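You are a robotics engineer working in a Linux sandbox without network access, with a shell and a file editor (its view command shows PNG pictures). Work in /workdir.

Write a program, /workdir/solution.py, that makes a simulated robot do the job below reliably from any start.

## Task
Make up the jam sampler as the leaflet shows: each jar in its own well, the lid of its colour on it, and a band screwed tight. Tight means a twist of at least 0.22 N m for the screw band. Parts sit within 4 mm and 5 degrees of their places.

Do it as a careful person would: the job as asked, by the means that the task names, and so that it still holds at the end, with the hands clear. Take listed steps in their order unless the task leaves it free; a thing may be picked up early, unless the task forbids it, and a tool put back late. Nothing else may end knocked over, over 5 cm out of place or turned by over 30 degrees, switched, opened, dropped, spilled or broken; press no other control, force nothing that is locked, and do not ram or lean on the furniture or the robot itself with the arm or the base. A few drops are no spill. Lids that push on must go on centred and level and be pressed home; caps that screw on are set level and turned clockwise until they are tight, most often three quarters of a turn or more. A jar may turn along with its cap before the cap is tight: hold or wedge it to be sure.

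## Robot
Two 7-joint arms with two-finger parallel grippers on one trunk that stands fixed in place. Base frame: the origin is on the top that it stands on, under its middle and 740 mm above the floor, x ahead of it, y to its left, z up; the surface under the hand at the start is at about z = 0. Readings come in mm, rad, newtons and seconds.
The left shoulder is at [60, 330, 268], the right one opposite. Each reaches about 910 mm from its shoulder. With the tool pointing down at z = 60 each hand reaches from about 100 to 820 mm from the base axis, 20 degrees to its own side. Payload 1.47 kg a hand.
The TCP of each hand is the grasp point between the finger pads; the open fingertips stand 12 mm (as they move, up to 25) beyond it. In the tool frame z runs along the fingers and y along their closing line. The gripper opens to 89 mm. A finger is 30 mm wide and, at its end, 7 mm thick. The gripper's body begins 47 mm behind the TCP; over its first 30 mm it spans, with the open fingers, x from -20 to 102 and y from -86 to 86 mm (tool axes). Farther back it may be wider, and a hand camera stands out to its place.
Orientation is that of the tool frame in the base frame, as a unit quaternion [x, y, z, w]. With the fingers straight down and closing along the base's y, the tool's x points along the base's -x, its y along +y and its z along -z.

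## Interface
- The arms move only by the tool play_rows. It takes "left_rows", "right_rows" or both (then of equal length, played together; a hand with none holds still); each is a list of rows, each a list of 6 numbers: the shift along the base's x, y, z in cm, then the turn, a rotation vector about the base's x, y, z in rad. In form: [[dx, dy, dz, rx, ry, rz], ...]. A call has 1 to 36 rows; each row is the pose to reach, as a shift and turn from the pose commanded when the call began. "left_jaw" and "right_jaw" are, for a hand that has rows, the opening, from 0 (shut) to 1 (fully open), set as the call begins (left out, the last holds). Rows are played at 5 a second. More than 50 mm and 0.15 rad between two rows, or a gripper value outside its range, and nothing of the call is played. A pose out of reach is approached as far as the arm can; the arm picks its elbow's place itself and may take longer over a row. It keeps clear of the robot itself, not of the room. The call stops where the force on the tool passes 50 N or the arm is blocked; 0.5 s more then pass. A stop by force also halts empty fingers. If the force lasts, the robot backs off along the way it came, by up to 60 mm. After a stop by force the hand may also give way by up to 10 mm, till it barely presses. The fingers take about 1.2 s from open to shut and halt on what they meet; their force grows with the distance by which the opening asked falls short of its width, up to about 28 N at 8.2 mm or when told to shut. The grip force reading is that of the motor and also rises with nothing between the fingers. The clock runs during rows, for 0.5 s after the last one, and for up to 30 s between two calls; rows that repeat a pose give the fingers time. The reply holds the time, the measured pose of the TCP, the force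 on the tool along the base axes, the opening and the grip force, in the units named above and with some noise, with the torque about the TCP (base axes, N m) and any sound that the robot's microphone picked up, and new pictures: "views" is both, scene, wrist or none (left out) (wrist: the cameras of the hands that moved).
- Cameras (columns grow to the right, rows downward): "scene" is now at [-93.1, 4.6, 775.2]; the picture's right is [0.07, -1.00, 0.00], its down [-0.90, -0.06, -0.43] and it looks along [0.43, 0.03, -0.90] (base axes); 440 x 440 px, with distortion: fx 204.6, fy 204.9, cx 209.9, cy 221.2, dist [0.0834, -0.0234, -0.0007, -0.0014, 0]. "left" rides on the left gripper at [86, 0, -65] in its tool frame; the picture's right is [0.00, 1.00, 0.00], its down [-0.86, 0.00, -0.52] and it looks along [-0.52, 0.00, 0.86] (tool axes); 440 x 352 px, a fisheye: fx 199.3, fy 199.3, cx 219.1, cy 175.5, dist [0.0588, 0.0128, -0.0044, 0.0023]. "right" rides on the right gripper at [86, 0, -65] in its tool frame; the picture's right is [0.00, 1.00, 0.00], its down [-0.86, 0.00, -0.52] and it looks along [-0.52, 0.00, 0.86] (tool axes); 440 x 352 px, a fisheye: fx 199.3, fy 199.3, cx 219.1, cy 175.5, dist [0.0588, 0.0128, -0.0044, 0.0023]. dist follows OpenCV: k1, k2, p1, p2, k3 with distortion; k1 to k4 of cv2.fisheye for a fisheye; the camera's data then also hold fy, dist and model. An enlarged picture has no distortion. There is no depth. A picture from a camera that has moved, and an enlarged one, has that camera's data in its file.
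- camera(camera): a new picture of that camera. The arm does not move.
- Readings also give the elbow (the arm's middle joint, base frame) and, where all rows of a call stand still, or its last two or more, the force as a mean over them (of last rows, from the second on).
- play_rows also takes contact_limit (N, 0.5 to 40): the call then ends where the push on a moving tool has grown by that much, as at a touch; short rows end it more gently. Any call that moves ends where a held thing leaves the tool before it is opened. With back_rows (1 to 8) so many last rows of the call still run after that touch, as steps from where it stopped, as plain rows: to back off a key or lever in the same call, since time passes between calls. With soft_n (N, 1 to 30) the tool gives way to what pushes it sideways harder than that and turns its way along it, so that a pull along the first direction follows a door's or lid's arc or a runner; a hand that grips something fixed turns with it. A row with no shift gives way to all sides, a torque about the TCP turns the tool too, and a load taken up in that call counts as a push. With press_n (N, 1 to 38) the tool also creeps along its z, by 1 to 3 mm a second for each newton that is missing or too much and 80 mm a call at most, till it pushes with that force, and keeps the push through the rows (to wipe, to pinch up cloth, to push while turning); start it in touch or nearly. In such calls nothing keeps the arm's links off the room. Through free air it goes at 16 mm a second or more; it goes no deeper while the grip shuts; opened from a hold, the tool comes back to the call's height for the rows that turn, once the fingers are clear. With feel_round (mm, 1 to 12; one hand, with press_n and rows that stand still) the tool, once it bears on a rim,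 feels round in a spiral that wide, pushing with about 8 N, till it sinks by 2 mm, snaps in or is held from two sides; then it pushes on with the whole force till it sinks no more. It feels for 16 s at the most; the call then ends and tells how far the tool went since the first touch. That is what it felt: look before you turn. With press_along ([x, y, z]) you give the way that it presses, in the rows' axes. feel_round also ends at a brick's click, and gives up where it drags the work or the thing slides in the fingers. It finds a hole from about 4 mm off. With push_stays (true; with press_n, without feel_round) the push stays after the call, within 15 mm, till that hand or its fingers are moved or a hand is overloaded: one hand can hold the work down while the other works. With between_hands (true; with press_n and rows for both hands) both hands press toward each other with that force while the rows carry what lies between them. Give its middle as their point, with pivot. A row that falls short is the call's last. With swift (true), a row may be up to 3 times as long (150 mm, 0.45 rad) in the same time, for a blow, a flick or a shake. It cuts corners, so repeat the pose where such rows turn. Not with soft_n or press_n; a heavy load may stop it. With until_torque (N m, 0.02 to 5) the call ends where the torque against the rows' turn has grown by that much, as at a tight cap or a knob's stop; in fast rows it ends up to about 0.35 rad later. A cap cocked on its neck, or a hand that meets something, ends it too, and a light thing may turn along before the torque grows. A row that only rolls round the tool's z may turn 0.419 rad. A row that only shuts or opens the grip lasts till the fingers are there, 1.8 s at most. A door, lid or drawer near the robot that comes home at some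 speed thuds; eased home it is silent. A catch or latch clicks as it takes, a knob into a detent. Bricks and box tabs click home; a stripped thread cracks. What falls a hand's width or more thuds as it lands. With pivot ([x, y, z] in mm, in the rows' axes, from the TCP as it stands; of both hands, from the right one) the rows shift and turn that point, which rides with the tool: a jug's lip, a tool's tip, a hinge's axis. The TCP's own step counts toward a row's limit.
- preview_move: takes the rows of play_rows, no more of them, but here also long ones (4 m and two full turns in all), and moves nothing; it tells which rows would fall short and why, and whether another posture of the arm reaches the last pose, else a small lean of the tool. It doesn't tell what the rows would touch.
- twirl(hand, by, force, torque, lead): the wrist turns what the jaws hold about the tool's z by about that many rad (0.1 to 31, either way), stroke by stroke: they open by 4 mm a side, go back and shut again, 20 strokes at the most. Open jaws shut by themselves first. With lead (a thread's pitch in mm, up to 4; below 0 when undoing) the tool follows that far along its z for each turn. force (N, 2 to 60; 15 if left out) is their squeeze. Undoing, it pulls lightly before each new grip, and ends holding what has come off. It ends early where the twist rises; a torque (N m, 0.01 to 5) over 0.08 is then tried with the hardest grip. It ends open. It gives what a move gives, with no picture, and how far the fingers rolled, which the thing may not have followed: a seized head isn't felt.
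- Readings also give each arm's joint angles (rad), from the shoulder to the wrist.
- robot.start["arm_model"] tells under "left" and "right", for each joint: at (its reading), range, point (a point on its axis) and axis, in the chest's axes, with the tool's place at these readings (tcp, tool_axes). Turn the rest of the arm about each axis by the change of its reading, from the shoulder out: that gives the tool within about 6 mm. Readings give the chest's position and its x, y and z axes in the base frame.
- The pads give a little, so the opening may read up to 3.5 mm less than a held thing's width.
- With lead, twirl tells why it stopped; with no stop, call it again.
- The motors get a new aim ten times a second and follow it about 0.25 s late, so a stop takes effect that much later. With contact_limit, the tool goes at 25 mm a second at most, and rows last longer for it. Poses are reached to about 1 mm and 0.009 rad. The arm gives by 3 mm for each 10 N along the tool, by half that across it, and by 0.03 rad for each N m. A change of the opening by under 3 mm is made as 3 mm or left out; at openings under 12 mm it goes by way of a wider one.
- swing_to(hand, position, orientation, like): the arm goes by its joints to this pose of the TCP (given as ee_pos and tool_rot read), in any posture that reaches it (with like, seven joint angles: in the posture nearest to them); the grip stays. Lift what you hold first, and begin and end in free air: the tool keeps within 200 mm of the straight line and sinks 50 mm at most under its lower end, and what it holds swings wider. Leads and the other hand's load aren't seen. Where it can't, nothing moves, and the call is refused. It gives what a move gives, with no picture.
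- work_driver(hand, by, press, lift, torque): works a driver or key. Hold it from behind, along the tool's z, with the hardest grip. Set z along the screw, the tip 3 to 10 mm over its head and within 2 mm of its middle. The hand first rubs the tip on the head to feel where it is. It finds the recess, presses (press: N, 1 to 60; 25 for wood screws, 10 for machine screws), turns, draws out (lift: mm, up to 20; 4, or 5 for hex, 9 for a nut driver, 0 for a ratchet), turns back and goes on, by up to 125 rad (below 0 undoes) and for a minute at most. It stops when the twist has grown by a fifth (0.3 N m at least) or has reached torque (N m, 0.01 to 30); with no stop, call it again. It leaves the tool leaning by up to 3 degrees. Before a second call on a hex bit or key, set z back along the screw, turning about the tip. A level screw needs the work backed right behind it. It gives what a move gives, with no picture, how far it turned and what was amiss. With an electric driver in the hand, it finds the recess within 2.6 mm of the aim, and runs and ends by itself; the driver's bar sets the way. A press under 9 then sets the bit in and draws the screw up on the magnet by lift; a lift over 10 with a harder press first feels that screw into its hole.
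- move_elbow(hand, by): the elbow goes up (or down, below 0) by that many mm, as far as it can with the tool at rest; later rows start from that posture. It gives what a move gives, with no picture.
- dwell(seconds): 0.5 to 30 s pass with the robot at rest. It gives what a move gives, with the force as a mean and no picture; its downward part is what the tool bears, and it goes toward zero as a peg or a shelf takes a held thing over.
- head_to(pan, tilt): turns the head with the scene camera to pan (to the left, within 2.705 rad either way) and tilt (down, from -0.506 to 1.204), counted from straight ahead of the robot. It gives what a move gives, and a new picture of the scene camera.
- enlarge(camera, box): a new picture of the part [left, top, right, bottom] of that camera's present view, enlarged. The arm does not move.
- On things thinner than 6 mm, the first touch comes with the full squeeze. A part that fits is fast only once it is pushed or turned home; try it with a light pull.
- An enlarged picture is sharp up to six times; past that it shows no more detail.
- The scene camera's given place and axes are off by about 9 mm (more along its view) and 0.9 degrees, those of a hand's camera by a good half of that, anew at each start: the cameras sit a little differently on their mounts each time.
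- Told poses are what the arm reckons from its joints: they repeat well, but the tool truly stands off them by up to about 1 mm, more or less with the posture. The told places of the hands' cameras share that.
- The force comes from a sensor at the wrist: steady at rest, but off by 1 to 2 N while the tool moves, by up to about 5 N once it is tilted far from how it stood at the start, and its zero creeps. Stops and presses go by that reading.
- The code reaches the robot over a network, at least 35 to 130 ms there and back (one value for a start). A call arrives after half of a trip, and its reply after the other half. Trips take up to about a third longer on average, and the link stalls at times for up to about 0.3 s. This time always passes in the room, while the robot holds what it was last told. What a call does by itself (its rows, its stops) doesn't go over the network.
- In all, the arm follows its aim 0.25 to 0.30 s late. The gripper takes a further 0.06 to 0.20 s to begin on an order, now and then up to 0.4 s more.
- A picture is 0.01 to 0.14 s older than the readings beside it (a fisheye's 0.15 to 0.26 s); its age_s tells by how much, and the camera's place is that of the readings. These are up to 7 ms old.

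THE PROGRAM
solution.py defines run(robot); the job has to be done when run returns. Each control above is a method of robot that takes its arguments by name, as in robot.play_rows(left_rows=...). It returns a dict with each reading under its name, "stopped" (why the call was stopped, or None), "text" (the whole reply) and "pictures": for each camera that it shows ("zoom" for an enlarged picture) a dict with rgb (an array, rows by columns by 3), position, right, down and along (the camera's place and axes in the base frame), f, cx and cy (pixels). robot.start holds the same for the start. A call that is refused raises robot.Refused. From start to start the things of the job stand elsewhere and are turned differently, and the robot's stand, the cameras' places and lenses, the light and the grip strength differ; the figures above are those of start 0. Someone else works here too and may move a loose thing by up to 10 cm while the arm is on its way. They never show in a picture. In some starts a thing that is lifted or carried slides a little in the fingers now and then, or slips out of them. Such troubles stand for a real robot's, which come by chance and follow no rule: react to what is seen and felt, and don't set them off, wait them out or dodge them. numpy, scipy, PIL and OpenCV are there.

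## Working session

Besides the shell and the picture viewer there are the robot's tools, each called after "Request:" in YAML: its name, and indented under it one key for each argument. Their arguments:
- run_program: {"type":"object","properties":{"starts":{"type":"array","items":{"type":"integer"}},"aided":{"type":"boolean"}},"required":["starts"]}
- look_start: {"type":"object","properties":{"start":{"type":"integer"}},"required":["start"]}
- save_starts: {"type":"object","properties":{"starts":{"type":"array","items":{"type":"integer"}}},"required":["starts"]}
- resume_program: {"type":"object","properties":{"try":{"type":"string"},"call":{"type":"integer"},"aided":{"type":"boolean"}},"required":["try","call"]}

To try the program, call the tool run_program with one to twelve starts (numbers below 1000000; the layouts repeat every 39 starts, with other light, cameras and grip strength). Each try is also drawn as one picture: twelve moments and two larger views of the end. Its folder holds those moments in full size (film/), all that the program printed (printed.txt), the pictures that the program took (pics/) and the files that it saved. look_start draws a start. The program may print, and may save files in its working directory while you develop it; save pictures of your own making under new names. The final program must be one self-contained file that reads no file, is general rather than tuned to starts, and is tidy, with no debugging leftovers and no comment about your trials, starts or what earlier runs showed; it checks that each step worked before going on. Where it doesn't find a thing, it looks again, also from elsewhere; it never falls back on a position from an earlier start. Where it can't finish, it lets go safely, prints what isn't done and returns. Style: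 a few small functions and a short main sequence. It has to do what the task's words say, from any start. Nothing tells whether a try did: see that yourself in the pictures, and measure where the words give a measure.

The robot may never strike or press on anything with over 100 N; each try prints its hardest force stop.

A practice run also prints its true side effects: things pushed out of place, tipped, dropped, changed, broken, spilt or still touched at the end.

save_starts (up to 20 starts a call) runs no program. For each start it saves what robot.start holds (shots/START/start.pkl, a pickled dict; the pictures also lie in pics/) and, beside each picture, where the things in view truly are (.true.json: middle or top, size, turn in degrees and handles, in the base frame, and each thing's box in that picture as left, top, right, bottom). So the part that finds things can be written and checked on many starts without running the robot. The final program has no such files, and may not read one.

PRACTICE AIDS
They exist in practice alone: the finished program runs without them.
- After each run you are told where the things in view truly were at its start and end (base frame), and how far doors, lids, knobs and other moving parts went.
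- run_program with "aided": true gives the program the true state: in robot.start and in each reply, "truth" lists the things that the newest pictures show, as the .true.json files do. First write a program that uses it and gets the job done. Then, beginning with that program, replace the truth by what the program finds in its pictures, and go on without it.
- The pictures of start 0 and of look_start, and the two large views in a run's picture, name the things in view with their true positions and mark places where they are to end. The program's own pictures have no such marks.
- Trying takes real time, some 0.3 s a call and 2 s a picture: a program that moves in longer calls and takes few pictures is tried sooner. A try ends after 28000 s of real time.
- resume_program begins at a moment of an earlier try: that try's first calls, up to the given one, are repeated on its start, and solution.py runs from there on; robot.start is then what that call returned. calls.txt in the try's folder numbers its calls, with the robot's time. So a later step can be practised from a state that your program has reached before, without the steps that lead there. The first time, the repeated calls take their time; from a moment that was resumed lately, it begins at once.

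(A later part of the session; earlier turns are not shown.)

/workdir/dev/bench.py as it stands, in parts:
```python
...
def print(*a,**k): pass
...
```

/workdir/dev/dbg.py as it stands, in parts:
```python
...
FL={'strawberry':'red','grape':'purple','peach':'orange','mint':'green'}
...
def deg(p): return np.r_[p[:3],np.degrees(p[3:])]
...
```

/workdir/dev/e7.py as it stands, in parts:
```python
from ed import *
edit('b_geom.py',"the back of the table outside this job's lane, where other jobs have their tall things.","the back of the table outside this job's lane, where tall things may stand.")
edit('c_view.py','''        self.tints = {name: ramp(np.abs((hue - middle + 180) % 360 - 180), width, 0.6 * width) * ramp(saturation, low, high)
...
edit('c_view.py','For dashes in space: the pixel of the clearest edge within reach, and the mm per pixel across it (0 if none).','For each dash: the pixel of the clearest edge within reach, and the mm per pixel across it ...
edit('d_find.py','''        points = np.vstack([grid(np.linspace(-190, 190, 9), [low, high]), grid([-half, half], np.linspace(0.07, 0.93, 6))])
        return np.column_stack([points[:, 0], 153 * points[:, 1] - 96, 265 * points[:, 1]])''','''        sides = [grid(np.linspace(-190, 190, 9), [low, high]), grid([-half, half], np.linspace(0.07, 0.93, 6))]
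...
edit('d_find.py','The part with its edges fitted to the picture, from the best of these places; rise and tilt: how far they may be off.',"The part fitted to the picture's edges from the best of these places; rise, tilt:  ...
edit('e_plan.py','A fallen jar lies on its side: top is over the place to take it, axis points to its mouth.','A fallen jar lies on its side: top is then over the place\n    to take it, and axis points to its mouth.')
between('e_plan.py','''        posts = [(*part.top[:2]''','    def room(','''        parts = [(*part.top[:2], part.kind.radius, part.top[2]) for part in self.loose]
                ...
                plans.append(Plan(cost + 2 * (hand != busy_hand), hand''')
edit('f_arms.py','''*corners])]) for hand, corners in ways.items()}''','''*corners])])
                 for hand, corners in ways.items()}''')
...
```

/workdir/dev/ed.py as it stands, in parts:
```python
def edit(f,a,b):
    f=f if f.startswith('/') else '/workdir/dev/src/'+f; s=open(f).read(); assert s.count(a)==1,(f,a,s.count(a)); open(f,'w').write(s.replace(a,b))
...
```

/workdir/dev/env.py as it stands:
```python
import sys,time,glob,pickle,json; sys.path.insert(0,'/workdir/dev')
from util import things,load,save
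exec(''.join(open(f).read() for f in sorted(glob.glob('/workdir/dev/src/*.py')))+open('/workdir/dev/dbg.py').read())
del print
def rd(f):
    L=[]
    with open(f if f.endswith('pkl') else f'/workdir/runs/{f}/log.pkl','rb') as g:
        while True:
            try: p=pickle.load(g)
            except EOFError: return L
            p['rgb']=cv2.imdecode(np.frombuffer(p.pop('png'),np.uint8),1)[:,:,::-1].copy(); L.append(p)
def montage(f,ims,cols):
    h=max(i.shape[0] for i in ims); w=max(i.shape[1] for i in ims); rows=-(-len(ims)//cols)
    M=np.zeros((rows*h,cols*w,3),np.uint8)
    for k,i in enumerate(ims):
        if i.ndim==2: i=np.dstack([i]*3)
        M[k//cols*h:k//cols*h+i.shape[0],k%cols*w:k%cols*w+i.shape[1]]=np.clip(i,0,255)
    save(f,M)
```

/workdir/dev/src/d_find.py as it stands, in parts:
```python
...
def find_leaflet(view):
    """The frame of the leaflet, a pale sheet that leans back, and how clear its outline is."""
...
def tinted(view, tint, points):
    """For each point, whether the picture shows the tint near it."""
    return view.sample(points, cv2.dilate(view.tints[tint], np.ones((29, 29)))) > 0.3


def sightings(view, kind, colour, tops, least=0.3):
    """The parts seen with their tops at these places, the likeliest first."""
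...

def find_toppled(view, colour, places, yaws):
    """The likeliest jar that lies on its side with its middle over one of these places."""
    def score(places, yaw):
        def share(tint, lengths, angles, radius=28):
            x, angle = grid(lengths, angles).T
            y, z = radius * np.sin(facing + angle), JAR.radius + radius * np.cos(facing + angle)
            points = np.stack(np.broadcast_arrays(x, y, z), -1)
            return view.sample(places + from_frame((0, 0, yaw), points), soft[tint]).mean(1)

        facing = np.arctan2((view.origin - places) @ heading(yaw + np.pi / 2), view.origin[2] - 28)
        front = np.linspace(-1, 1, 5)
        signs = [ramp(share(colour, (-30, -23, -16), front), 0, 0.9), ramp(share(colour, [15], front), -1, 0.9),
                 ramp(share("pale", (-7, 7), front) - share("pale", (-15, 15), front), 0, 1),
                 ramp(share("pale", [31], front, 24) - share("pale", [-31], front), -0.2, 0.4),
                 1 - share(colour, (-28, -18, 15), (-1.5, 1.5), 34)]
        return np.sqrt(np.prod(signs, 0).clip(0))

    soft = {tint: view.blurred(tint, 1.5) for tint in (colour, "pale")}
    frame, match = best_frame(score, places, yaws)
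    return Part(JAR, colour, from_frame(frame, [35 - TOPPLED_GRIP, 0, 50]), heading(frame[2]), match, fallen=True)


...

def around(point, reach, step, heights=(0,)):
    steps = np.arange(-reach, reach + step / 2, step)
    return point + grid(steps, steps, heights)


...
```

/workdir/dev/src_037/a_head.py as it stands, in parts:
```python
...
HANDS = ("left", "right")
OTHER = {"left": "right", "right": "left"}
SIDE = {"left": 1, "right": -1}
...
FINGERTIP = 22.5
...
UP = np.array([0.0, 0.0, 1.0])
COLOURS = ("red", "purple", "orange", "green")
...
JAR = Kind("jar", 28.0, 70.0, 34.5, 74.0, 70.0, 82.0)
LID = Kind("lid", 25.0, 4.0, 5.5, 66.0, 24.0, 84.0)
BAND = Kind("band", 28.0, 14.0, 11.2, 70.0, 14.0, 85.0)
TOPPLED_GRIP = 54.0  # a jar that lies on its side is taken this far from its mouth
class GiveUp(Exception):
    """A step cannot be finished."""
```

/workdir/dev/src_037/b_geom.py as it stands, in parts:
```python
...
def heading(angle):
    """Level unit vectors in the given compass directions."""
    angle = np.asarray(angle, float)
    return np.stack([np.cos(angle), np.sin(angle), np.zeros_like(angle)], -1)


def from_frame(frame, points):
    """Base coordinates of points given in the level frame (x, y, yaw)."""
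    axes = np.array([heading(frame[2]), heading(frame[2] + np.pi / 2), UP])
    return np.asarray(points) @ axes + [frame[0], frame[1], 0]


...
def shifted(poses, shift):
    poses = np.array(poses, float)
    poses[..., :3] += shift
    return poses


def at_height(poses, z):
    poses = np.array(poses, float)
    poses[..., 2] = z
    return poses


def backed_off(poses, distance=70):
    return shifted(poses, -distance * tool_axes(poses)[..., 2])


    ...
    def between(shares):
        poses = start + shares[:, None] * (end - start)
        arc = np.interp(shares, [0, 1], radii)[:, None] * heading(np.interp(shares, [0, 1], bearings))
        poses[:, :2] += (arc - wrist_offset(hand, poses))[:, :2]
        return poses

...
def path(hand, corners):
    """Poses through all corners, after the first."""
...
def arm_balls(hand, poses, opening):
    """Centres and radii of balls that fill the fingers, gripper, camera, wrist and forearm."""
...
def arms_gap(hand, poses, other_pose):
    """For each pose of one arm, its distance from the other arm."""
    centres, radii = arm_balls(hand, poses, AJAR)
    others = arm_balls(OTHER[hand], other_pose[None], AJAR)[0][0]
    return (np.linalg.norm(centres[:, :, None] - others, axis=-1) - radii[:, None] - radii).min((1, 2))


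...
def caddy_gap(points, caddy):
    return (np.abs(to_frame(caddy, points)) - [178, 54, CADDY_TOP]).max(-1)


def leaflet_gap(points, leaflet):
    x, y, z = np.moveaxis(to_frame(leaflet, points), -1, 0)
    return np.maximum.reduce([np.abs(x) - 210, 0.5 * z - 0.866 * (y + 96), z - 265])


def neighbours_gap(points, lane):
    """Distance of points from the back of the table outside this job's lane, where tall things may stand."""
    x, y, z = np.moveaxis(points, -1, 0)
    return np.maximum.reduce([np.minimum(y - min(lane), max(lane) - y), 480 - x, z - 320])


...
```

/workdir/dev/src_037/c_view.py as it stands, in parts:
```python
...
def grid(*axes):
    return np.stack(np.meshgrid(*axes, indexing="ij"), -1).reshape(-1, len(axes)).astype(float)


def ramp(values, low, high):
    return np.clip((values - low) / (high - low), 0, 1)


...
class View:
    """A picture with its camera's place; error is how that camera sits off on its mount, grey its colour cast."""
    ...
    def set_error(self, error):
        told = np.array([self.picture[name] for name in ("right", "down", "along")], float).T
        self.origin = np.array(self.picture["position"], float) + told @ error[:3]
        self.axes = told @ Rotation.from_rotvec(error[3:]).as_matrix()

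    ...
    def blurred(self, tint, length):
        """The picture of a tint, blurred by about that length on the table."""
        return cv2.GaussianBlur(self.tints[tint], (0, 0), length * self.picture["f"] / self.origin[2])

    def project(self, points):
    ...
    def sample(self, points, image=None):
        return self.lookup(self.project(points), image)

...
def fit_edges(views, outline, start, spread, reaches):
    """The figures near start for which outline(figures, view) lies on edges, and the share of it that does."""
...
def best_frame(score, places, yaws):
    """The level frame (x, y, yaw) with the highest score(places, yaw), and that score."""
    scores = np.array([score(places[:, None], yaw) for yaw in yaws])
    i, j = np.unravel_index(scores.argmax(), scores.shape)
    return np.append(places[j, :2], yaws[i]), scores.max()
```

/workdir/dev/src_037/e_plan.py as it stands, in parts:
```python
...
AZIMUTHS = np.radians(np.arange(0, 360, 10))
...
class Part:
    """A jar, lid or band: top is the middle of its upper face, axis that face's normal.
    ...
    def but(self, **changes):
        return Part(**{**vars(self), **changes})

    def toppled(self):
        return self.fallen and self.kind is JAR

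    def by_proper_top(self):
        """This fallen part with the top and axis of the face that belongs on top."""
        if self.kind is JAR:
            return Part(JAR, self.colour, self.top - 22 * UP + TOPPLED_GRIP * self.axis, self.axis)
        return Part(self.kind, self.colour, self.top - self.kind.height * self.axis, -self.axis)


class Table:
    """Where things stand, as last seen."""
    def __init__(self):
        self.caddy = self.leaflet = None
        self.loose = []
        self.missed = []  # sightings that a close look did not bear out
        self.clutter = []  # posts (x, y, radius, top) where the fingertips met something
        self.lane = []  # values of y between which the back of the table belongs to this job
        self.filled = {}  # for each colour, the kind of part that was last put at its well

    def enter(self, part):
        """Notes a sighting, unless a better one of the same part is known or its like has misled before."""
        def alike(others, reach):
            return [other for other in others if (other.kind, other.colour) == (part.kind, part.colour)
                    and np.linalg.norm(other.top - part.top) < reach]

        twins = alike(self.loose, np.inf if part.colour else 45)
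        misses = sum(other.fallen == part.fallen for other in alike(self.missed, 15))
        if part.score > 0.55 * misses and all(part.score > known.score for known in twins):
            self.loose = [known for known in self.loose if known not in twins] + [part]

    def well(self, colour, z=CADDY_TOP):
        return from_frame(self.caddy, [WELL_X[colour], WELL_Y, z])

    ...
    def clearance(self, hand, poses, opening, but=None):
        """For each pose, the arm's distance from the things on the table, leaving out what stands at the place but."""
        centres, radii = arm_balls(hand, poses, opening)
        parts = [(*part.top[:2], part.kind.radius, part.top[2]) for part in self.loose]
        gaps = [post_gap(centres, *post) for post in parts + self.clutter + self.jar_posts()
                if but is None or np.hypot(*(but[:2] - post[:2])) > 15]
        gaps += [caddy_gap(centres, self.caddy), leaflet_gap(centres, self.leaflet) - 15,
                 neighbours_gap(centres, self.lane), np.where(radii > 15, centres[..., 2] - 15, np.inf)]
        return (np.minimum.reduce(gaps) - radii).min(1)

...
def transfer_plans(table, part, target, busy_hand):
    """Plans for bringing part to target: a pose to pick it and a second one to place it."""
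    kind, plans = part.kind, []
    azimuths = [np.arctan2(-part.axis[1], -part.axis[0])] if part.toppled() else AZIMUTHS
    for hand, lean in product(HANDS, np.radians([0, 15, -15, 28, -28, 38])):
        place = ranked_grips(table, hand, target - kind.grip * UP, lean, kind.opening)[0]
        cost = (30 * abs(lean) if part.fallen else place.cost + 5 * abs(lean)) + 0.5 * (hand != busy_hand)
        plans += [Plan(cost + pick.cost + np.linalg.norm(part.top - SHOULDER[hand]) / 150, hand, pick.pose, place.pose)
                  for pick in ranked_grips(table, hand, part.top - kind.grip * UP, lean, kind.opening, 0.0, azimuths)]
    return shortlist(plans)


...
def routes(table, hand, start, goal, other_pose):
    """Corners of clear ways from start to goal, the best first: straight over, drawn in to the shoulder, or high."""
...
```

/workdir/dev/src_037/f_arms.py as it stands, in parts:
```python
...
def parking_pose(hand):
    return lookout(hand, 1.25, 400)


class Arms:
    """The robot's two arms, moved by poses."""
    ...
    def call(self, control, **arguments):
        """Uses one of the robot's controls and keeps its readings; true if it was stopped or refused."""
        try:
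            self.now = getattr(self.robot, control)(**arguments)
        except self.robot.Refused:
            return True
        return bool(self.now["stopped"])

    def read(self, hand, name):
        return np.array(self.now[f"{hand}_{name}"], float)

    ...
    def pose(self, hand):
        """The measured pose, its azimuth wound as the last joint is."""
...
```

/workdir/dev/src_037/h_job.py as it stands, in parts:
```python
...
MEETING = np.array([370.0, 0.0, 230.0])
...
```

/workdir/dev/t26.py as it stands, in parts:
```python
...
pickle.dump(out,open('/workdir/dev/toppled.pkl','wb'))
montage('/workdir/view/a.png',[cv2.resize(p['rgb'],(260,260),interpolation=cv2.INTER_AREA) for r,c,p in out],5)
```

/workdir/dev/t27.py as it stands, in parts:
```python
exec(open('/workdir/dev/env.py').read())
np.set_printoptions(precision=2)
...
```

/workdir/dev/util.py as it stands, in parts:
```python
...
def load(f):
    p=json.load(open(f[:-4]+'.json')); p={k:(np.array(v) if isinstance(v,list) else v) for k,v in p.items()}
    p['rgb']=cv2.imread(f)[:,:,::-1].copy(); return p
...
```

```bash
cd /workdir; grep -n -B4 -A3 "^gripped \[0. 0. 0.\] 1.00" runs/038_start35/log.txt | cut -c1-200 | head -12
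python3 - <<'E'
exec(open('/workdir/dev/env.py').read())
ims=[]
for run,ns in (('038_start35',None),('038_start4',(268,270)),('038_start36',None),('038_start33',(67,70))):
    L=rd(run)
    if ns is None:
        Z=[p for p in L if 'dist' not in p][-2:]
    else: Z=[p for p in L if p['n'] in ns]
    for p in Z:
        im=cv2.resize(p['rgb'],None,fx=.75,fy=.75,interpolation=cv2.INTER_AREA); cv2.putText(im,run[9:]+' '+str(p['n']),(3,14),0,0.5,(0,255,255)); ims.append(im)
montage('/workdir/view/a.png',ims,4)
E
cat dev/t27.py; cat dev/bench.py | head -70
```

```text
65-  #87 t163 r n11 [442.7 149.8 121.7] 165/-0.0 F [-0.1  0.2 -0.2] Tz 0.02 w 74.0 q [ 1.1  0.6 -0.3  1.5  0.2  1.  -2.1] right_jaw=0.83 
66-toppled [0. 0. 0.] [ 1.  -0.3  0. ] 0.55
67-  #90 t169 r n19 [443.  148.9  37.7] 165/-0.0 F [-0.2  0.   0.4] Tz 0.02 w 74.0 q [ 1.1  0.7 -0.2  1.6  0.2  0.8 -2.1] act_limit=5 
68-  #91 t171 r n1 [443.1 149.6  38.7] 165/0.2 F [-0.9 -0.8  2.5] Tz 0.01 w 62.0 q [ 1.1  0.7 -0.2  1.6  0.2  0.9 -2.1] right_jaw=0.00 
69:gripped [0. 0. 0.] 1.00 T[18.9 -1.4 13. ] tilt 90 yaw 88.0
70-  #92 t172 r n1 [442.9 149.1  38. ] 165/-0.0 F [-0.2  0.2 -0.1] Tz 0.02 w 74.0 q [ 1.1  0.7 -0.2  1.6  0.2  0.8 -2.1] right_jaw=0.83 
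71-  #93 t174 r n6 [443.3 149.2 160.4] 165/0.2 F [ 0.   0.4 -0.4] Tz 0.01 w 74.0 q [ 1.1  0.6 -0.3  1.5  0.2  1.1 -2.1]  
72-===== jar red
exec(open('/workdir/dev/env.py').read())
np.set_printoptions(precision=2)
C=pickle.load(open('/workdir/dev/toppled.pkl','rb')); NAME={v:k for k,v in FL.items()}
for r in ('031_start48','031_start50'):
    C+=[(r,p['tag'].split()[2],p) for p in rd(r) if p['tag'].startswith('fallen jar') and 'dist' not in p]
for r,col,p in C:
    x=[x for x in p['truth'] or [] if x['name'].startswith(NAME[col])]
    c=at_height(x[0]['centre'] if x else [93,23,0],0); v=View(p,*p['cal'])
    if x and x[0]['tilt']!=90: continue
    soft={t:v.blurred(t,1.5) for t in (col,'pale')}
    def feats(yaw):
        facing=np.arctan2((v.origin-c)@heading(yaw+np.pi/2),v.origin[2]-28); front=np.linspace(-1,1,5)
        def share(tint,lengths,angles,radius=28):
            x,a=grid(lengths,angles).T
            return v.sample(c+from_frame((0,0,yaw),np.stack([x,radius*np.sin(facing+a),28+radius*np.cos(facing+a)],-1)),soft[tint]).mean()
        return np.array([share(col,(-30,-23,-16),front),share(col,[16],front),share('pale',(-7,7),front)-share('pale',(-15,15),front),share('pale',[31],front,24)-share('pale',[-31],front),share(col,(-28,-18,15),(-1.5,1.5),34)])
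    Y=np.radians(range(0,360,3)); F=np.array([feats(y) for y in Y]); k=(F[:,0]+F[:,2]+F[:,3]).argmax()
    f=find_toppled(v,col,around(c+[5,-4,0],18,2),np.radians(range(0,360,5)))
    print(r[-2:],col[:3],F[k],'| %.2f'%f.score,to_frame((0,0,Y[k]),f.top+19*f.axis-c)[:2].round(),np.degrees(wrap(np.arctan2(f.axis[1],f.axis[0])-Y[k])).round())
exec(open('/workdir/dev/env.py').read())
import builtins
from multiprocessing import Pool
say=builtins.print
def print(*a,**k): pass
KIND={'jar':JAR,'lid':LID,'band':BAND}
def level(v):
    col=v.sample(grid(np.arange(50, 650, 12), np.arange(-600, 600, 12), [0]))*110
    return np.median(col[col.min(1)>np.maximum(25,0.8*col.max(1))].mean(1))
# name: table level, cast, extra blur, extra grain
AUG={'as':None,'hot':(140,(1.2,.97,.83),0,0),'bright':(150,(1.03,1,.97),0.5,0),'cold':(140,(.93,1,1.07),0,2),'dim':(80,(1.1,1,.9),0.7,4)}
def aug(p,grey,lev,a):
    if not AUG[a]: return p
    L,cast,blur,grain=AUG[a]; im=p['rgb'].astype(np.float32)
    g=np.float32(np.array(cast)/grey*L/lev); im=np.where(im>=253,np.maximum(im*g,im*min(1,g.max())),im*g)
    if blur: im=cv2.GaussianBlur(im,(0,0),blur)
    im=im+np.random.default_rng(p['n']).normal(0,grain,im.shape)*(im.max(-1,keepdims=True)>3)
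    return {**p,'rgb':np.clip(im,0,255).astype(np.uint8)}
def case(s,a):
    D=pickle.load(open(f'/workdir/dev/set/{s}.pkl','rb'))
    lev={c:np.median([level(View(p,*D['cal'][c])) for p in D['W'] if p['cam']==c][1:4]) for c in HANDS if any(p['cam']==c for p in D['W'])}
    grey={}; W=[]
    for p in D['W']:
        c=p['cam']; v=View(aug(p,D['cal'][c][1],lev[c],a),D['cal'][c][0],grey.get(c)); grey[c]=v.grey; W.append(v)
    Z=[(i,View(aug(p,D['cal'][p['cam']][1],lev[p['cam']],a),D['cal'][p['cam']][0],grey[p['cam']])) for i,p in D['Z'] if p['cam'] in lev]
    t=Table(); t.caddy,t.leaflet=D['caddy'],D['leaflet']
    e=Eyes.__new__(Eyes); e.table=t; e.sought=None; e.patience=0
    return e,W,Z,[Part(KIND[k],c,top) for k,c,top in D['parts']]
STARTS=sorted(int(f.split('/')[-1][:-4]) for f in glob.glob('/workdir/dev/set/*.pkl'))
def wide(sa):
    e,W,Z,parts=case(*sa); out=[]
    for v in W: e.notice(v)
    for x in parts:
        m=[y for y in e.table.loose if y.kind is x.kind and y.colour==x.colour and np.linalg.norm(y.top-x.top)<16]
        out.append((sa[0],f'{x.kind.name} {x.colour}',m[0].score if m else 0))
    for y in e.table.loose:
        if not any(y.kind is x.kind and y.colour==x.colour and np.linalg.norm(y.top-x.top)<16 for x in parts): out.append((sa[0],'FALSE',f'{y.kind.name} {y.colour} {np.int32(y.top[:2])} {y.score:.2f}'))
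    return out
def close(sa):
    e,W,Z,parts=case(*sa); out=[]
    for i,v in Z:
        x=parts[i]; e.close_on=lambda *a,**k:v
        y=e.inspect('left',x.but(top=x.top+[3,-2,0]))
        ok=y and not y.fallen and np.linalg.norm(y.top-x.top)<3
        out.append((sa[0],f'{x.kind.name} {x.colour}',y.score if ok else 0))
        if y and not ok: out.append((sa[0],'FALSE',f'{x.kind.name} {x.colour} {y.top-x.top} {y.fallen} {y.score:.2f}'))
    return out
if __name__=='__main__':
  for a in sys.argv[2:]:
    R=sum(Pool(2).map(globals()[sys.argv[1]],[(s,a) for s in STARTS]),[]); say('==',a)
    for k in sorted({r[1] for r in R}):
        if k=='FALSE': say(k,[(r[0],r[2]) for r in R if r[1]==k][:14]); continue
        S=sorted((r[2],r[0]) for r in R if r[1]==k); say(f'{k:12s} n{len(S)} med {S[len(S)//2][0]:.2f} low',' '.join(f'{s}:{q:.2f}' for q,s in S[:7]))
```

View /workdir/view/a.png

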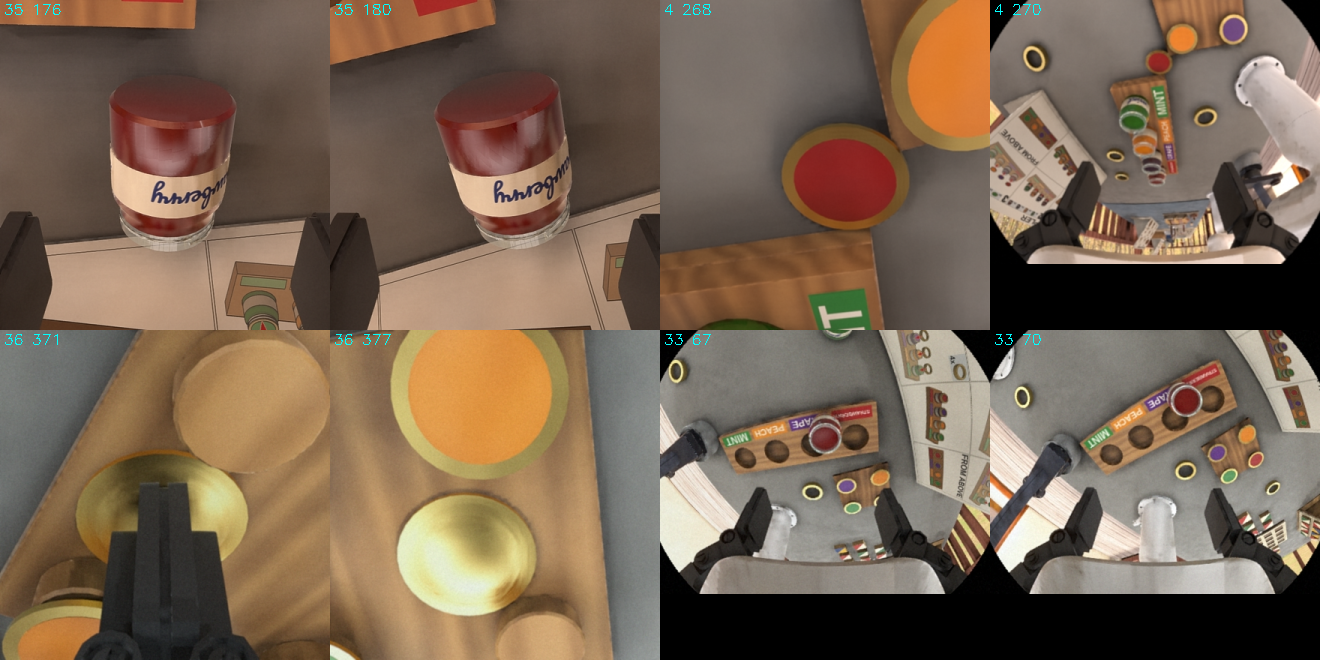

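```bash
cd /workdir; cp -r dev/src dev/src_038; cat > dev/t28.py <<'E'
exec(open('/workdir/dev/env.py').read())
# hand-over routes in all layouts
LY=pickle.load(open('/workdir/dev/layouts.pkl','rb'))
for s,(c,l) in enumerate(LY):
    t=Table(); t.caddy,t.leaflet=np.array(c),np.array(l); t.lane=[l[1]-480,l[1]+480]; t.filled={k:JAR for k in COLOURS}; out=[]
    for giver in HANDS:
      for kind in (LID,JAR):
        taker,az=OTHER[giver],SIDE[giver]*np.pi/2
        offer=np.append(MEETING+(21*heading(az) if kind is LID else 54*heading(az)+10*UP),[az,np.pi/2 if kind is LID else 0]); apart=shifted(offer,70*heading(az))
        take=backed_off(np.append(MEETING,[az,-np.pi/2]),FINGERTIP-min(kind.grip+1,32))
        out.append(len(routes(t,taker,parking_pose(taker),backed_off(take),apart)))
    print(s,out,end='; ')
E
python3 dev/t28.py; echo; grep -h "calibrated" runs/038_start34/log.txt; sed -n 272,282p runs/038_start34/calls.txt | cut -c1-200; grep -h "^handed" runs/03[3-8]*/log.txt | cut -c1-12 | sort | uniq -c
cat > dev/mkfallen.py <<'E'
exec(open('/workdir/dev/env.py').read())
# enlarged pictures that show a part out of its usual attitude, with truth
KIND={'jar':JAR,'lid':LID,'band':BAND}; out=[]; seen={}
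for f in sorted(glob.glob('/workdir/runs/03[0-48-9]*/log.pkl')+glob.glob('/workdir/runs/04*/log.pkl')):
    for p in rd(f):
        if 'dist' in p or not p.get('truth') or not p.get('cal'): continue
        h=p['cam']; r=p['readings']
        if r[h+'_width']<62 or r[h+'_ee_pos'][2]<115: continue
        v=View.__new__(View); v.picture=p; v.set_error(p['cal'][0])
        for x in p['truth']:
            n=x['name']; k=KIND.get(n.split()[-1])
            if not k or not any(w in n for w in('jam jar','flat lid','screw band')): continue
            c=np.array(x['centre'],float); px=v.project(c)
            if np.abs(px-220).max()>70: continue
            usual={JAR:(35,47),LID:(22,82),BAND:(7,78,83)}[k]
            if x['tilt']<4 and min(abs(c[2]-z) for z in usual)<3.5: continue
            key=(f,n,tuple(np.round(c/8)),x['tilt']//8); seen[key]=seen.get(key,0)+1
            if seen[key]<=3: out.append((f.split('/')[-2],p,k.name,FL.get(n.split()[0],n.split()[0]) if k is not BAND else None,c,x['tilt']))
pickle.dump(out,open('/workdir/dev/fallen.pkl','wb'))
import collections; print(collections.Counter((o[2],o[5]//10*10) for o in out))
E
python3 dev/mkfallen.py
```

```text
0 [4, 3, 4, 3]; 1 [4, 3, 4, 3]; 2 [9, 11, 4, 3]; 3 [9, 9, 4, 3]; 4 [13, 12, 4, 3]; 5 [4, 3, 12, 13]; 6 [10, 8, 4, 3]; 7 [4, 3, 12, 13]; 8 [9, 8, 4, 3]; 9 [4, 3, 4, 3]; 10 [12, 12, 4, 3]; 11 [4, 3, 4, 3]; 12 [6, 4, 4, 3]; 13 [4, 3, 4, 3]; 14 [5, 4, 4, 3]; 15 [6, 4, 4, 3]; 16 [4, 3, 9, 10]; 17 [4, 3, 4, 3]; 18 [6, 4, 4, 3]; 19 [10, 10, 4, 3]; 20 [9, 8, 4, 3]; 21 [4, 3, 4, 3]; 22 [5, 4, 4, 3]; 23 [4, 3, 4, 3]; 24 [4, 3, 5, 4]; 25 [4, 3, 4, 3]; 26 [4, 3, 6, 8]; 27 [12, 13, 4, 3]; 28 [4, 3, 4, 3]; 29 [4, 3, 12, 11]; 30 [4, 3, 5, 4]; 31 [4, 3, 5, 4]; 32 [14, 14, 4, 3]; 33 [10, 8, 4, 2]; 34 [4, 4, 4, 3]; 35 [4, 3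, 10, 9]; 36 [6, 6, 4, 3]; 37 [9, 10, 4, 3]; 38 [4, 3, 5, 4]; 
calibrated left [253.5 -32.5   3.1] [ 3.3 -0.8 -3.8] [-0.1 -0.2  0.1] 0.94
calibrated right [253.2 -32.4   3.1] [-4.6 -3.9 -9. ] [-0.4  0.3  0.2] 0.94
272 426.3 s play_rows
273 429.3 s play_rows
274 430.3 s dwell
275 430.4 s enlarge
276 430.6 s preview_move
277 435.6 s play_rows
278 435.8 s preview_move
279 439.8 s play_rows
280 447.8 s play_rows
281 449.0 s play_rows
282 451.0 s play_rows
     10 handed False
     10 handed True 
Counter({('jar', 90): 49, ('lid', 180): 27, ('lid', 0): 23, ('band', 180): 10, ('lid', 160): 7, ('jar', 180): 3, ('lid', 150): 3, ('lid', 170): 2, ('jar', 0): 1})
```

```bash
cd /workdir; grep -c "^handed False" runs/03[3-8]*/log.txt | grep -v ":0"; python3 - <<'E'
exec(open('/workdir/dev/env.py').read())
L=rd('038_start34'); LY=pickle.load(open('/workdir/dev/layouts.pkl','rb'))
t=Table(); t.leaflet=find_leaflet(View(L[0]))[0]; print(t.leaflet,LY[34]); t.caddy=np.array([253.2,-32.4,3.1]); t.lane=[t.leaflet[1]-480,t.leaflet[1]+480]; t.filled={k:JAR for k in COLOURS}
p=[p for p in L if p['n']==275][0]; a=Arms.__new__(Arms); a.now=p['readings']; print(deg(a.pose('left')))
az=-np.pi/2; take=backed_off(np.append(MEETING,[az,-np.pi/2]),FINGERTIP-6.5); other=np.array([367.5,-96.2,221.1,az,np.pi/2])
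print(len(routes(t,'left',a.pose('left'),backed_off(take),other)))
for z in (175,340):
    s,g=a.pose('left'),backed_off(take); P=path('left',[s,at_height(s,max(z,s[2])),at_height(g,max(z,g[2])),g])
    print(t.clearance('left',P,74).round()); print(arms_gap('left',P,other).round())
    c,r=arm_balls('left',P,74); print('leaf',(leaflet_gap(c,t.leaflet)-15-r).min(1).round().min(),'nb',(neighbours_gap(c,t.lane)-r).min(1).round().min()); print(P[::4].round(1))
E
```

```text
runs/035_start86/log.txt:1
runs/036_start17/log.txt:5
runs/038_start34/log.txt:2
runs/038_start36/log.txt:2
[606.  -79.   -1.4] ([252.0, -33.0, -3.142], [618.0, -76.0, -1.379])
[186.  709.5 320.4  71.3   0. ]
4
[211. 190. 162. 130.  98.  67.  57.  42.  17.  -7. -27. -48. -55. -72. -71. -55. -41. -24.   4.  11.  24.  42.  47.  51.  53.  55.]
[497. 495. 493. 492. 491. 490. 490. 490. 491. 492. 494. 497. 500. 496. 462. 428. 393. 359. 320. 280. 243. 209. 181. 162. 147. 139.]
leaf 46.0 nb -72.0
[[197.7 711.8 318.6   1.2  -0. ]
 [309.5 704.7 304.1   0.7  -0.3]
 [430.2 637.8 289.7   0.3  -0.5]
 [519.2 510.7 275.2  -0.2  -0.8]
 [543.2 350.  260.7  -0.6  -1. ]
 [492.5 197.9 246.3  -1.1  -1.3]
 [385.5  94.3 231.8  -1.5  -1.5]]
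[221. 221. 211. 190. 162. 130.  98.  97.  70.  42.  17.   7.  -4.  -4.  -4.  -4.  -3.  -3.   4.  -2.  16.  29.  24.  42.  47.  51.  53.  55.  55.  55.  55.  55.]
[499. 499. 498. 496. 494. 492. 490. 489. 488. 488. 488. 489. 490. 491. 494. 496. 477. 443. 410. 375. 336. 298. 263. 231. 206. 189. 175. 169. 159. 145. 139. 139.]
leaf 69.0 nb -4.0
[[186.  709.5 330.2   1.2   0. ]
 [250.2 714.6 340.    1.   -0.2]
 [371.3 679.4 340.    0.5  -0.4]
 [481.1 580.7 340.    0.1  -0.7]
 [540.6 432.1 340.   -0.4  -0.9]
 [526.7 270.1 340.   -0.8  -1.2]
 [443.9 138.2 340.   -1.3  -1.4]
 [370.   86.  321.7  -1.6  -1.6]]
```

```bash
cd /workdir; grep -h -B1 "^handed False" runs/038_start34/log.txt runs/035_start86/log.txt runs/036_start17/log.txt runs/038_start36/log.txt | grep "#" | cut -c1-150; echo; grep -h -E " -?(89|90|91)/(8[89]|9[01])\.[0-9] .* w (49|5[56])" runs/03[2-8]*/log.txt | grep -E " n(1[5-9]|[23][0-9]) " | grep -v act_limit | cut -c1-135 | head -24
```

```text
  #277 t436 r n22 [367.5 -96.2 221.1] -90/89.8 F [ 0.9  0.1 -1.8] Tz 0.13 w 49.1 q [ 0.2 -0.  -0.3  2.7  1.5  1.6  0.5]  
  #353 t596 r n36 [325.6 -95.8 220.1] -80/85.8 F [ 0.1  0.2 -2.1] Tz 0.01 w 48.8 q [ 0.  -0.1 -0.1  2.7  1.3  1.6  0.5]  
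  #196 t320 r n20 [367.1 -79.  220.8] -90/90.2 F [ 0.   0.  -0.2] Tz -0.03 w 48.8 q [ 0.1  0.  -0.1  2.7  1.6  1.6  0.5]  
  #211 t349 r n23 [365.2 -80.4 221.2] -90/90.0 F [-0.5  0.2 -0.4] Tz -0.06 w 49.3 q [ 0.1 -0.  -0.1  2.7  1.6  1.6  0.5]  
  #233 t391 r n25 [365.7 -79.8 220.1] -90/90.0 F [-0.5  0.1 -0.6] Tz -0.08 w 48.3 q [ 0.1 -0.  -0.1  2.7  1.6  1.6  0.5]  
  #279 t472 r n21 [364.7 -84.  227. ] -90/75.7 F [-0.1 -0.1 -0.3] Tz -0.02 w 49.0 q [ 0.2 -0.2 -0.1  2.7  1.5  1.3  0.7]  
  #386 t677 l n33 [368.2  95.2 221.3] 90/89.9 F [ 0.  -0.8 -0.3] Tz -0.04 w 49.0 q [-0.  -0.  -0.   2.7  1.5  1.6  0.5]  
  #404 t719 l n22 [365.7  94.9 221.3] 90/89.9 F [-0.1 -1.2 -0.3] Tz -0.02 w 49.3 q [ 0.1 -0.  -0.1  2.7  1.5  1.6  0.5]  
  #307 t536 r n36 [350.4 -81.  332.8] -87/101.6 F [ 0.1  0.5 -1. ] Tz -0.04 w 49.2 q [-0.4 -0.2  0.4  2.7  1.7  1.9  0.7]  
  #354 t639 r n36 [327.1 -88.  332.3] -80/103.3 F [-0.1  0.7 -1.1] Tz -0.05 w 48.8 q [-0.5 -0.2  0.4  2.7  1.6  2.   0.6]  

  #406 t748 r n26 [368.4 -96.4 224.1] -90/89.5 F [-2.1 -1.7  0.8] Tz -0.31 w 49.3 q [-0.1 -0.   0.1  2.7  1.5  1.6  0.5]  
  #615 t1128 l n36 [370.5  95.9 230.1] 90/89.1 F [ 0.2 -1.8  0.1] Tz 0.0 w 56.1 q [-0.1 -0.   0.   2.7  1.5  1.6  0.5]  
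  #684 t1263 r n28 [370.7 -95.2 230.6] -90/90.6 F [-1.7 -2.   1.3] Tz -0.23 w 56.3 q [ 0.2 -0.  -0.2  2.7  1.5  1.6  0.5]  
  #566 t1053 r n32 [370.8 -95.5 230.3] -90/90.0 F [0.1 0.4 0. ] Tz 0.01 w 55.6 q [-0.1 -0.   0.   2.7  1.5  1.6  0.5]  
  #660 t1231 l n24 [370.8  95.3 230. ] 90/89.9 F [-1.4  0.2  1.1] Tz 0.22 w 55.6 q [-0.2 -0.   0.1  2.7  1.5  1.6  0.5]  
  #605 t1153 r n31 [370.1 -94.5 230.7] -90/90.1 F [-0.5 -0.3 -0.1] Tz -0.03 w 56.0 q [ 0.3 -0.  -0.4  2.7  1.5  1.6  0.5]  
  #63 t112 r n24 [370.3 -90.8 230.1] -90/90.0 F [ 0.5  0.2 -2.1] Tz 0.06 w 49.2 q [ 0.4 -0.  -0.4  2.7  1.5  1.6  0.5]  
  #211 t349 r n23 [365.2 -80.4 221.2] -90/90.0 F [-0.5  0.2 -0.4] Tz -0.06 w 49.3 q [ 0.1 -0.  -0.1  2.7  1.6  1.6  0.5]  
  #386 t677 l n33 [368.2  95.2 221.3] 90/89.9 F [ 0.  -0.8 -0.3] Tz -0.04 w 49.0 q [-0.  -0.  -0.   2.7  1.5  1.6  0.5]  
  #404 t719 l n22 [365.7  94.9 221.3] 90/89.9 F [-0.1 -1.2 -0.3] Tz -0.02 w 49.3 q [ 0.1 -0.  -0.1  2.7  1.5  1.6  0.5]  
  #326 t558 r n28 [370.3 -95.2 231.1] -90/90.3 F [-0.4  1.   0.7] Tz -0.04 w 55.7 q [ 0.  -0.  -0.1  2.7  1.5  1.6  0.5]  
  #277 t436 r n22 [367.5 -96.2 221.1] -90/89.8 F [ 0.9  0.1 -1.8] Tz 0.13 w 49.1 q [ 0.2 -0.  -0.3  2.7  1.5  1.6  0.5]  
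```

```bash
cd /workdir
python3 -c "
import pickle; L=pickle.load(open('dev/layouts.pkl','rb')); print(L[33],L[4])"
cd dev; python3 - <<'E'
from ed import *
# --- geometry: back of the table
edit('b_geom.py','''def neighbours_gap(points, lane):''','''def rear_gap(points, leaflet):
    """Distance of points from what may stand behind the table, of which the leaflet marks the back."""
    return leaflet[0] + 150 - points[..., 0]


def neighbours_gap(points, lane):''')
edit('e_plan.py','''        gaps += [caddy_gap(centres, self.caddy), leaflet_gap(centres, self.leaflet) - 15,
                 neighbours_gap(centres, self.lane), np.where(radii > 15, centres[..., 2] - 15, np.inf)]''',
'''        gaps += [caddy_gap(centres, self.caddy), leaflet_gap(centres, self.leaflet) - 15, rear_gap(centres, self.leaflet),
                 neighbours_gap(centres, self.lane), np.where(radii > 15, centres[..., 2] - 15, np.inf)]''')
edit('e_plan.py','''        self.missed = []  # sightings that a close look did not bear out
''','')
between('e_plan.py','''    def enter(self, part):''','''    def well(self''','''    def enter(self, part):
        """Notes a sighting, unless a better one of the same part is known."""
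        twins = [known for known in self.loose if (known.kind, known.colour) == (part.kind, part.colour)
                 and (part.colour or np.linalg.norm(known.top - part.top) < 45)]
        if all(part.score > known.score for known in twins):
            self.loose = [known for known in self.loose if known not in twins] + [part]

''')
edit('e_plan.py','''    azimuths = [np.arctan2(-part.axis[1], -part.axis[0])] if part.toppled() else AZIMUTHS
''','''    azimuths = part.grip_azimuths()
''')
edit('e_plan.py','''    def by_proper_top(self):''','''    def grip_azimuths(self):
        """The azimuths at which the jaws close on a level line through the part."""
        uphill = np.arctan2(-self.axis[1], -self.axis[0])
        if self.toppled():
            return [uphill]
        return AZIMUTHS[np.abs(np.sin(AZIMUTHS - uphill)) * np.hypot(*self.axis[:2]) < 0.1]

    def by_proper_top(self):''')
# --- knocks end the job
edit('f_arms.py','''            return True
        return bool(self.now["stopped"])''','''            return True
        if "passed its limit" in (self.now["stopped"] or ""):
            raise GiveUp("an arm ran into something")
        return bool(self.now["stopped"])''')
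# --- finding
between('d_find.py','''def find_toppled(view''','''def around(point''','''def on_toppled(view, frame, places, surface, radius=JAR.radius):
    """Points on lying jars, given by their place toward the mouth and their angle from the side facing the camera."""
    facing = np.arctan2((view.origin - places) @ heading(frame[2] + np.pi / 2), view.origin[2] - JAR.radius)
    x, angle = surface[..., 0], surface[..., 1] + facing
    points = np.broadcast_arrays(x, radius * np.sin(angle), JAR.radius + radius * np.cos(angle))
    return places + from_frame((0, 0, frame[2]), np.stack(points, -1))


''')
E
cp src_038/d_find.py src/d_find.py; python3 - <<'E'
from ed import *
between('d_find.py','''def find_toppled(view''','''def around(point''','''def toppled_surface(view, places, yaw, spots, radius=JAR.radius):
    """Points on jars that lie at these places; spots: lengths toward the mouth, angles from the camera's side."""
    facing = np.arctan2((view.origin - places) @ heading(yaw + np.pi / 2), view.origin[2] - JAR.radius)
    x, angle = spots[..., 0], spots[..., 1] + facing
    points = np.broadcast_arrays(x, radius * np.sin(angle), JAR.radius + radius * np.cos(angle))
    return places + from_frame((0, 0, yaw), np.stack(points, -1))


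def toppled_jar(colour, frame, score):
    top = from_frame(frame, [JAR.height / 2 - TOPPLED_GRIP, 0, 50])
    return Part(JAR, colour, top, heading(frame[2]), score, fallen=True)


def find_toppled(view, colour, places, yaws):
    """The frame of the likeliest jar that lies on its side over one of these places, and how well it matches."""
    def score(places, yaw):
        def share(tint, lengths, angles=np.linspace(-1, 1, 5), radius=JAR.radius):
            return view.sample(toppled_surface(view, places, yaw, grid(lengths, angles), radius), soft[tint]).mean(1)

        signs = [ramp(share(colour, (-30, -23, -16)), 0, 0.9), ramp(share(colour, [15]), -1, 0.9),
                 ramp(share("pale", (-7, 7)) - share("pale", (-15, 15)), 0, 1),
                 ramp(share("pale", [31], radius=24) - share("pale", [-31]), -0.2, 0.4),
                 1 - share(colour, (-28, -18, 15), (-1.5, 1.5), 34)]
        return np.sqrt(np.prod(signs, 0).clip(0))

    soft = {tint: view.blurred(tint, 1.5) for tint in (colour, "pale")}
    return best_frame(score, places, yaws)


def locate_toppled(view, colour, middle):
    """The jar that a close picture shows lying near that place, fitted to its sides and its label, or None."""
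    def outline(frame, _):
        return toppled_surface(view, at_height(frame, 0), frame[2], np.vstack([label, sides]))

    label = grid([-11, 11], np.linspace(-1.1, 1.1, 24))[:, None] + [[0, 0], [0, 0.01]]
    sides = grid(np.linspace(-30, 12, 12), [-1.45, 1.45])[:, None] + [[0, 0], [1, 0]]
    frame, match = find_toppled(view, colour, around(middle, 18, 2), AZIMUTHS)
    frame, quality = fit_edges([view], outline, frame, np.array([4, 4, 0.2]), (8, 4, 2))
    print("toppled", frame - middle, "%.2f %.2f" % (match, quality))  #dbg
    return toppled_jar(colour, frame, quality) if match > 0.35 and quality > 0.6 else None


def fallen_sightings(view, kind, colour, places):
    """What may be a dropped part at these places: a band on wood or on its jar, a lid's underside, a lying jar."""
    if kind is BAND:
        return sightings(view, BAND, None, np.vstack([places + 20 * UP, places + 73 * UP]), least=0.12)
    if kind is LID:
        discs = sightings(view, LID, "gold", places + LID.height * UP, least=0.2)
        return [disc.but(colour=colour, fallen=True) for disc in discs]
    places = places[tinted(view, colour, places + 40 * UP) & (places[:, 2] == 0)][::3]
    jars = [toppled_jar(colour, *find_toppled(view, colour, places, AZIMUTHS[::2]))] if len(places) else []
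    return [jar for jar in jars if jar.score > 0.3]


''')
E
cat > /workdir/dev/t29.py <<'E'
exec(open('/workdir/dev/env.py').read())
import builtins; say=builtins.print
LAST=['']
def print(*a,**k): LAST[0]=a[-1]
np.set_printoptions(precision=1)
C=[(r,p,c,m) for r,p,k,c,m,t in pickle.load(open('/workdir/dev/fallen.pkl','rb')) if k=='jar' and t==90]
NAME={v:k for k,v in FL.items()}
for r,col,p in pickle.load(open('/workdir/dev/toppled.pkl','rb')):
    x=[x for x in p['truth'] or [] if x['name'].startswith(NAME[col])]
    if not x: C.append((r,p,col,np.array([93,23,28.])))
ims=[]; out=[]
for r,p,col,c in C:
    v=View(p,*p['cal']); c=at_height(c,0)
    f=locate_toppled(v,col,c+[5,-4,0])
    out.append(f"{r[-2:]}{col[0]} {LAST[0]} {np.int32(np.round(f.top+19*f.axis-c))[:2] if f else 'NONE'}")
    if not f: ims.append(cv2.resize(p['rgb'],(220,220)))
say('; '.join(out))
if ims: montage('/workdir/view/a.png',ims,6)
E
python3 /workdir/dev/t29.py
```

```text
([240.0, -99.0, 2.985], [588.0, -118.0, -1.484]) ([325.0, -190.0, -1.571], [655.0, -226.0, -1.571])
74o 0.82 0.99 [ 1 -1]; 74o 0.82 1.00 [ 0 -1]; 74o 0.90 1.00 [ 0 -1]; 48r 0.84 0.96 [0 1]; 48r 0.81 0.96 [0 1]; 48r 0.83 0.99 [0 1]; 48p 0.72 0.89 [0 1]; 48p 0.74 0.88 [0 2]; 48p 0.63 0.92 [0 2]; 48o 0.88 1.00 [0 1]; 48o 0.79 0.99 [0 1]; 48o 0.72 0.97 [0 1]; 48g 0.97 0.82 [0 0]; 48g 0.87 0.92 [0 1]; 48g 0.84 0.89 [0 0]; 50r 0.90 0.90 [1 1]; 50r 0.77 0.97 [1 1]; 50r 0.74 0.94 [1 1]; 50p 0.74 0.88 [0 1]; 50p 0.73 0.96 [1 1]; 50p 0.87 0.86 [0 1]; 50o 0.80 1.00 [0 1]; 50o 0.67 0.94 [0 1]; 50o 0.71 0.97 [0 1]; 50g 0.74 0.94 [1 0]; 50g 0.84 0.99 [1 0]; 50g 0.85 1.00 [1 1]; 44r 0.89 0.99 [0 0]; 44o 0.84 0.94 [1 0]; 46r 0.58 0.86 [0 1]; 47o 0.71 0.93 [ 0 -1]; 47o 0.55 0.92 [ 0 -1]; 47o 0.83 0.97 [ 0 -1]; 73r 0.74 0.92 [-1  2]; 73o 0.61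 0.86 [-2  2]; 73o 0.87 0.97 [-1  2]; 10r 0.69 0.92 [0 3]; 10r 0.69 0.93 [0 2]; 10o 0.74 0.94 [0 1]; 10o 0.71 0.96 [0 2]; 35r 0.57 0.86 [1 0]; 35r 0.56 0.85 [1 0]; 35r 0.55 0.90 [0 0]; 35r 0.57 0.89 [0 0]; 35r 0.54 0.89 [0 0]; 36g 0.72 0.94 [-1  0]; t4r 0.64 0.94 [0 0]; t4g 0.71 0.92 [1 0]; t4g 0.71 0.89 [0 0]; 41p 0.57 0.89 [-1  0]; 41p 0.58 0.92 [-1  1]
```

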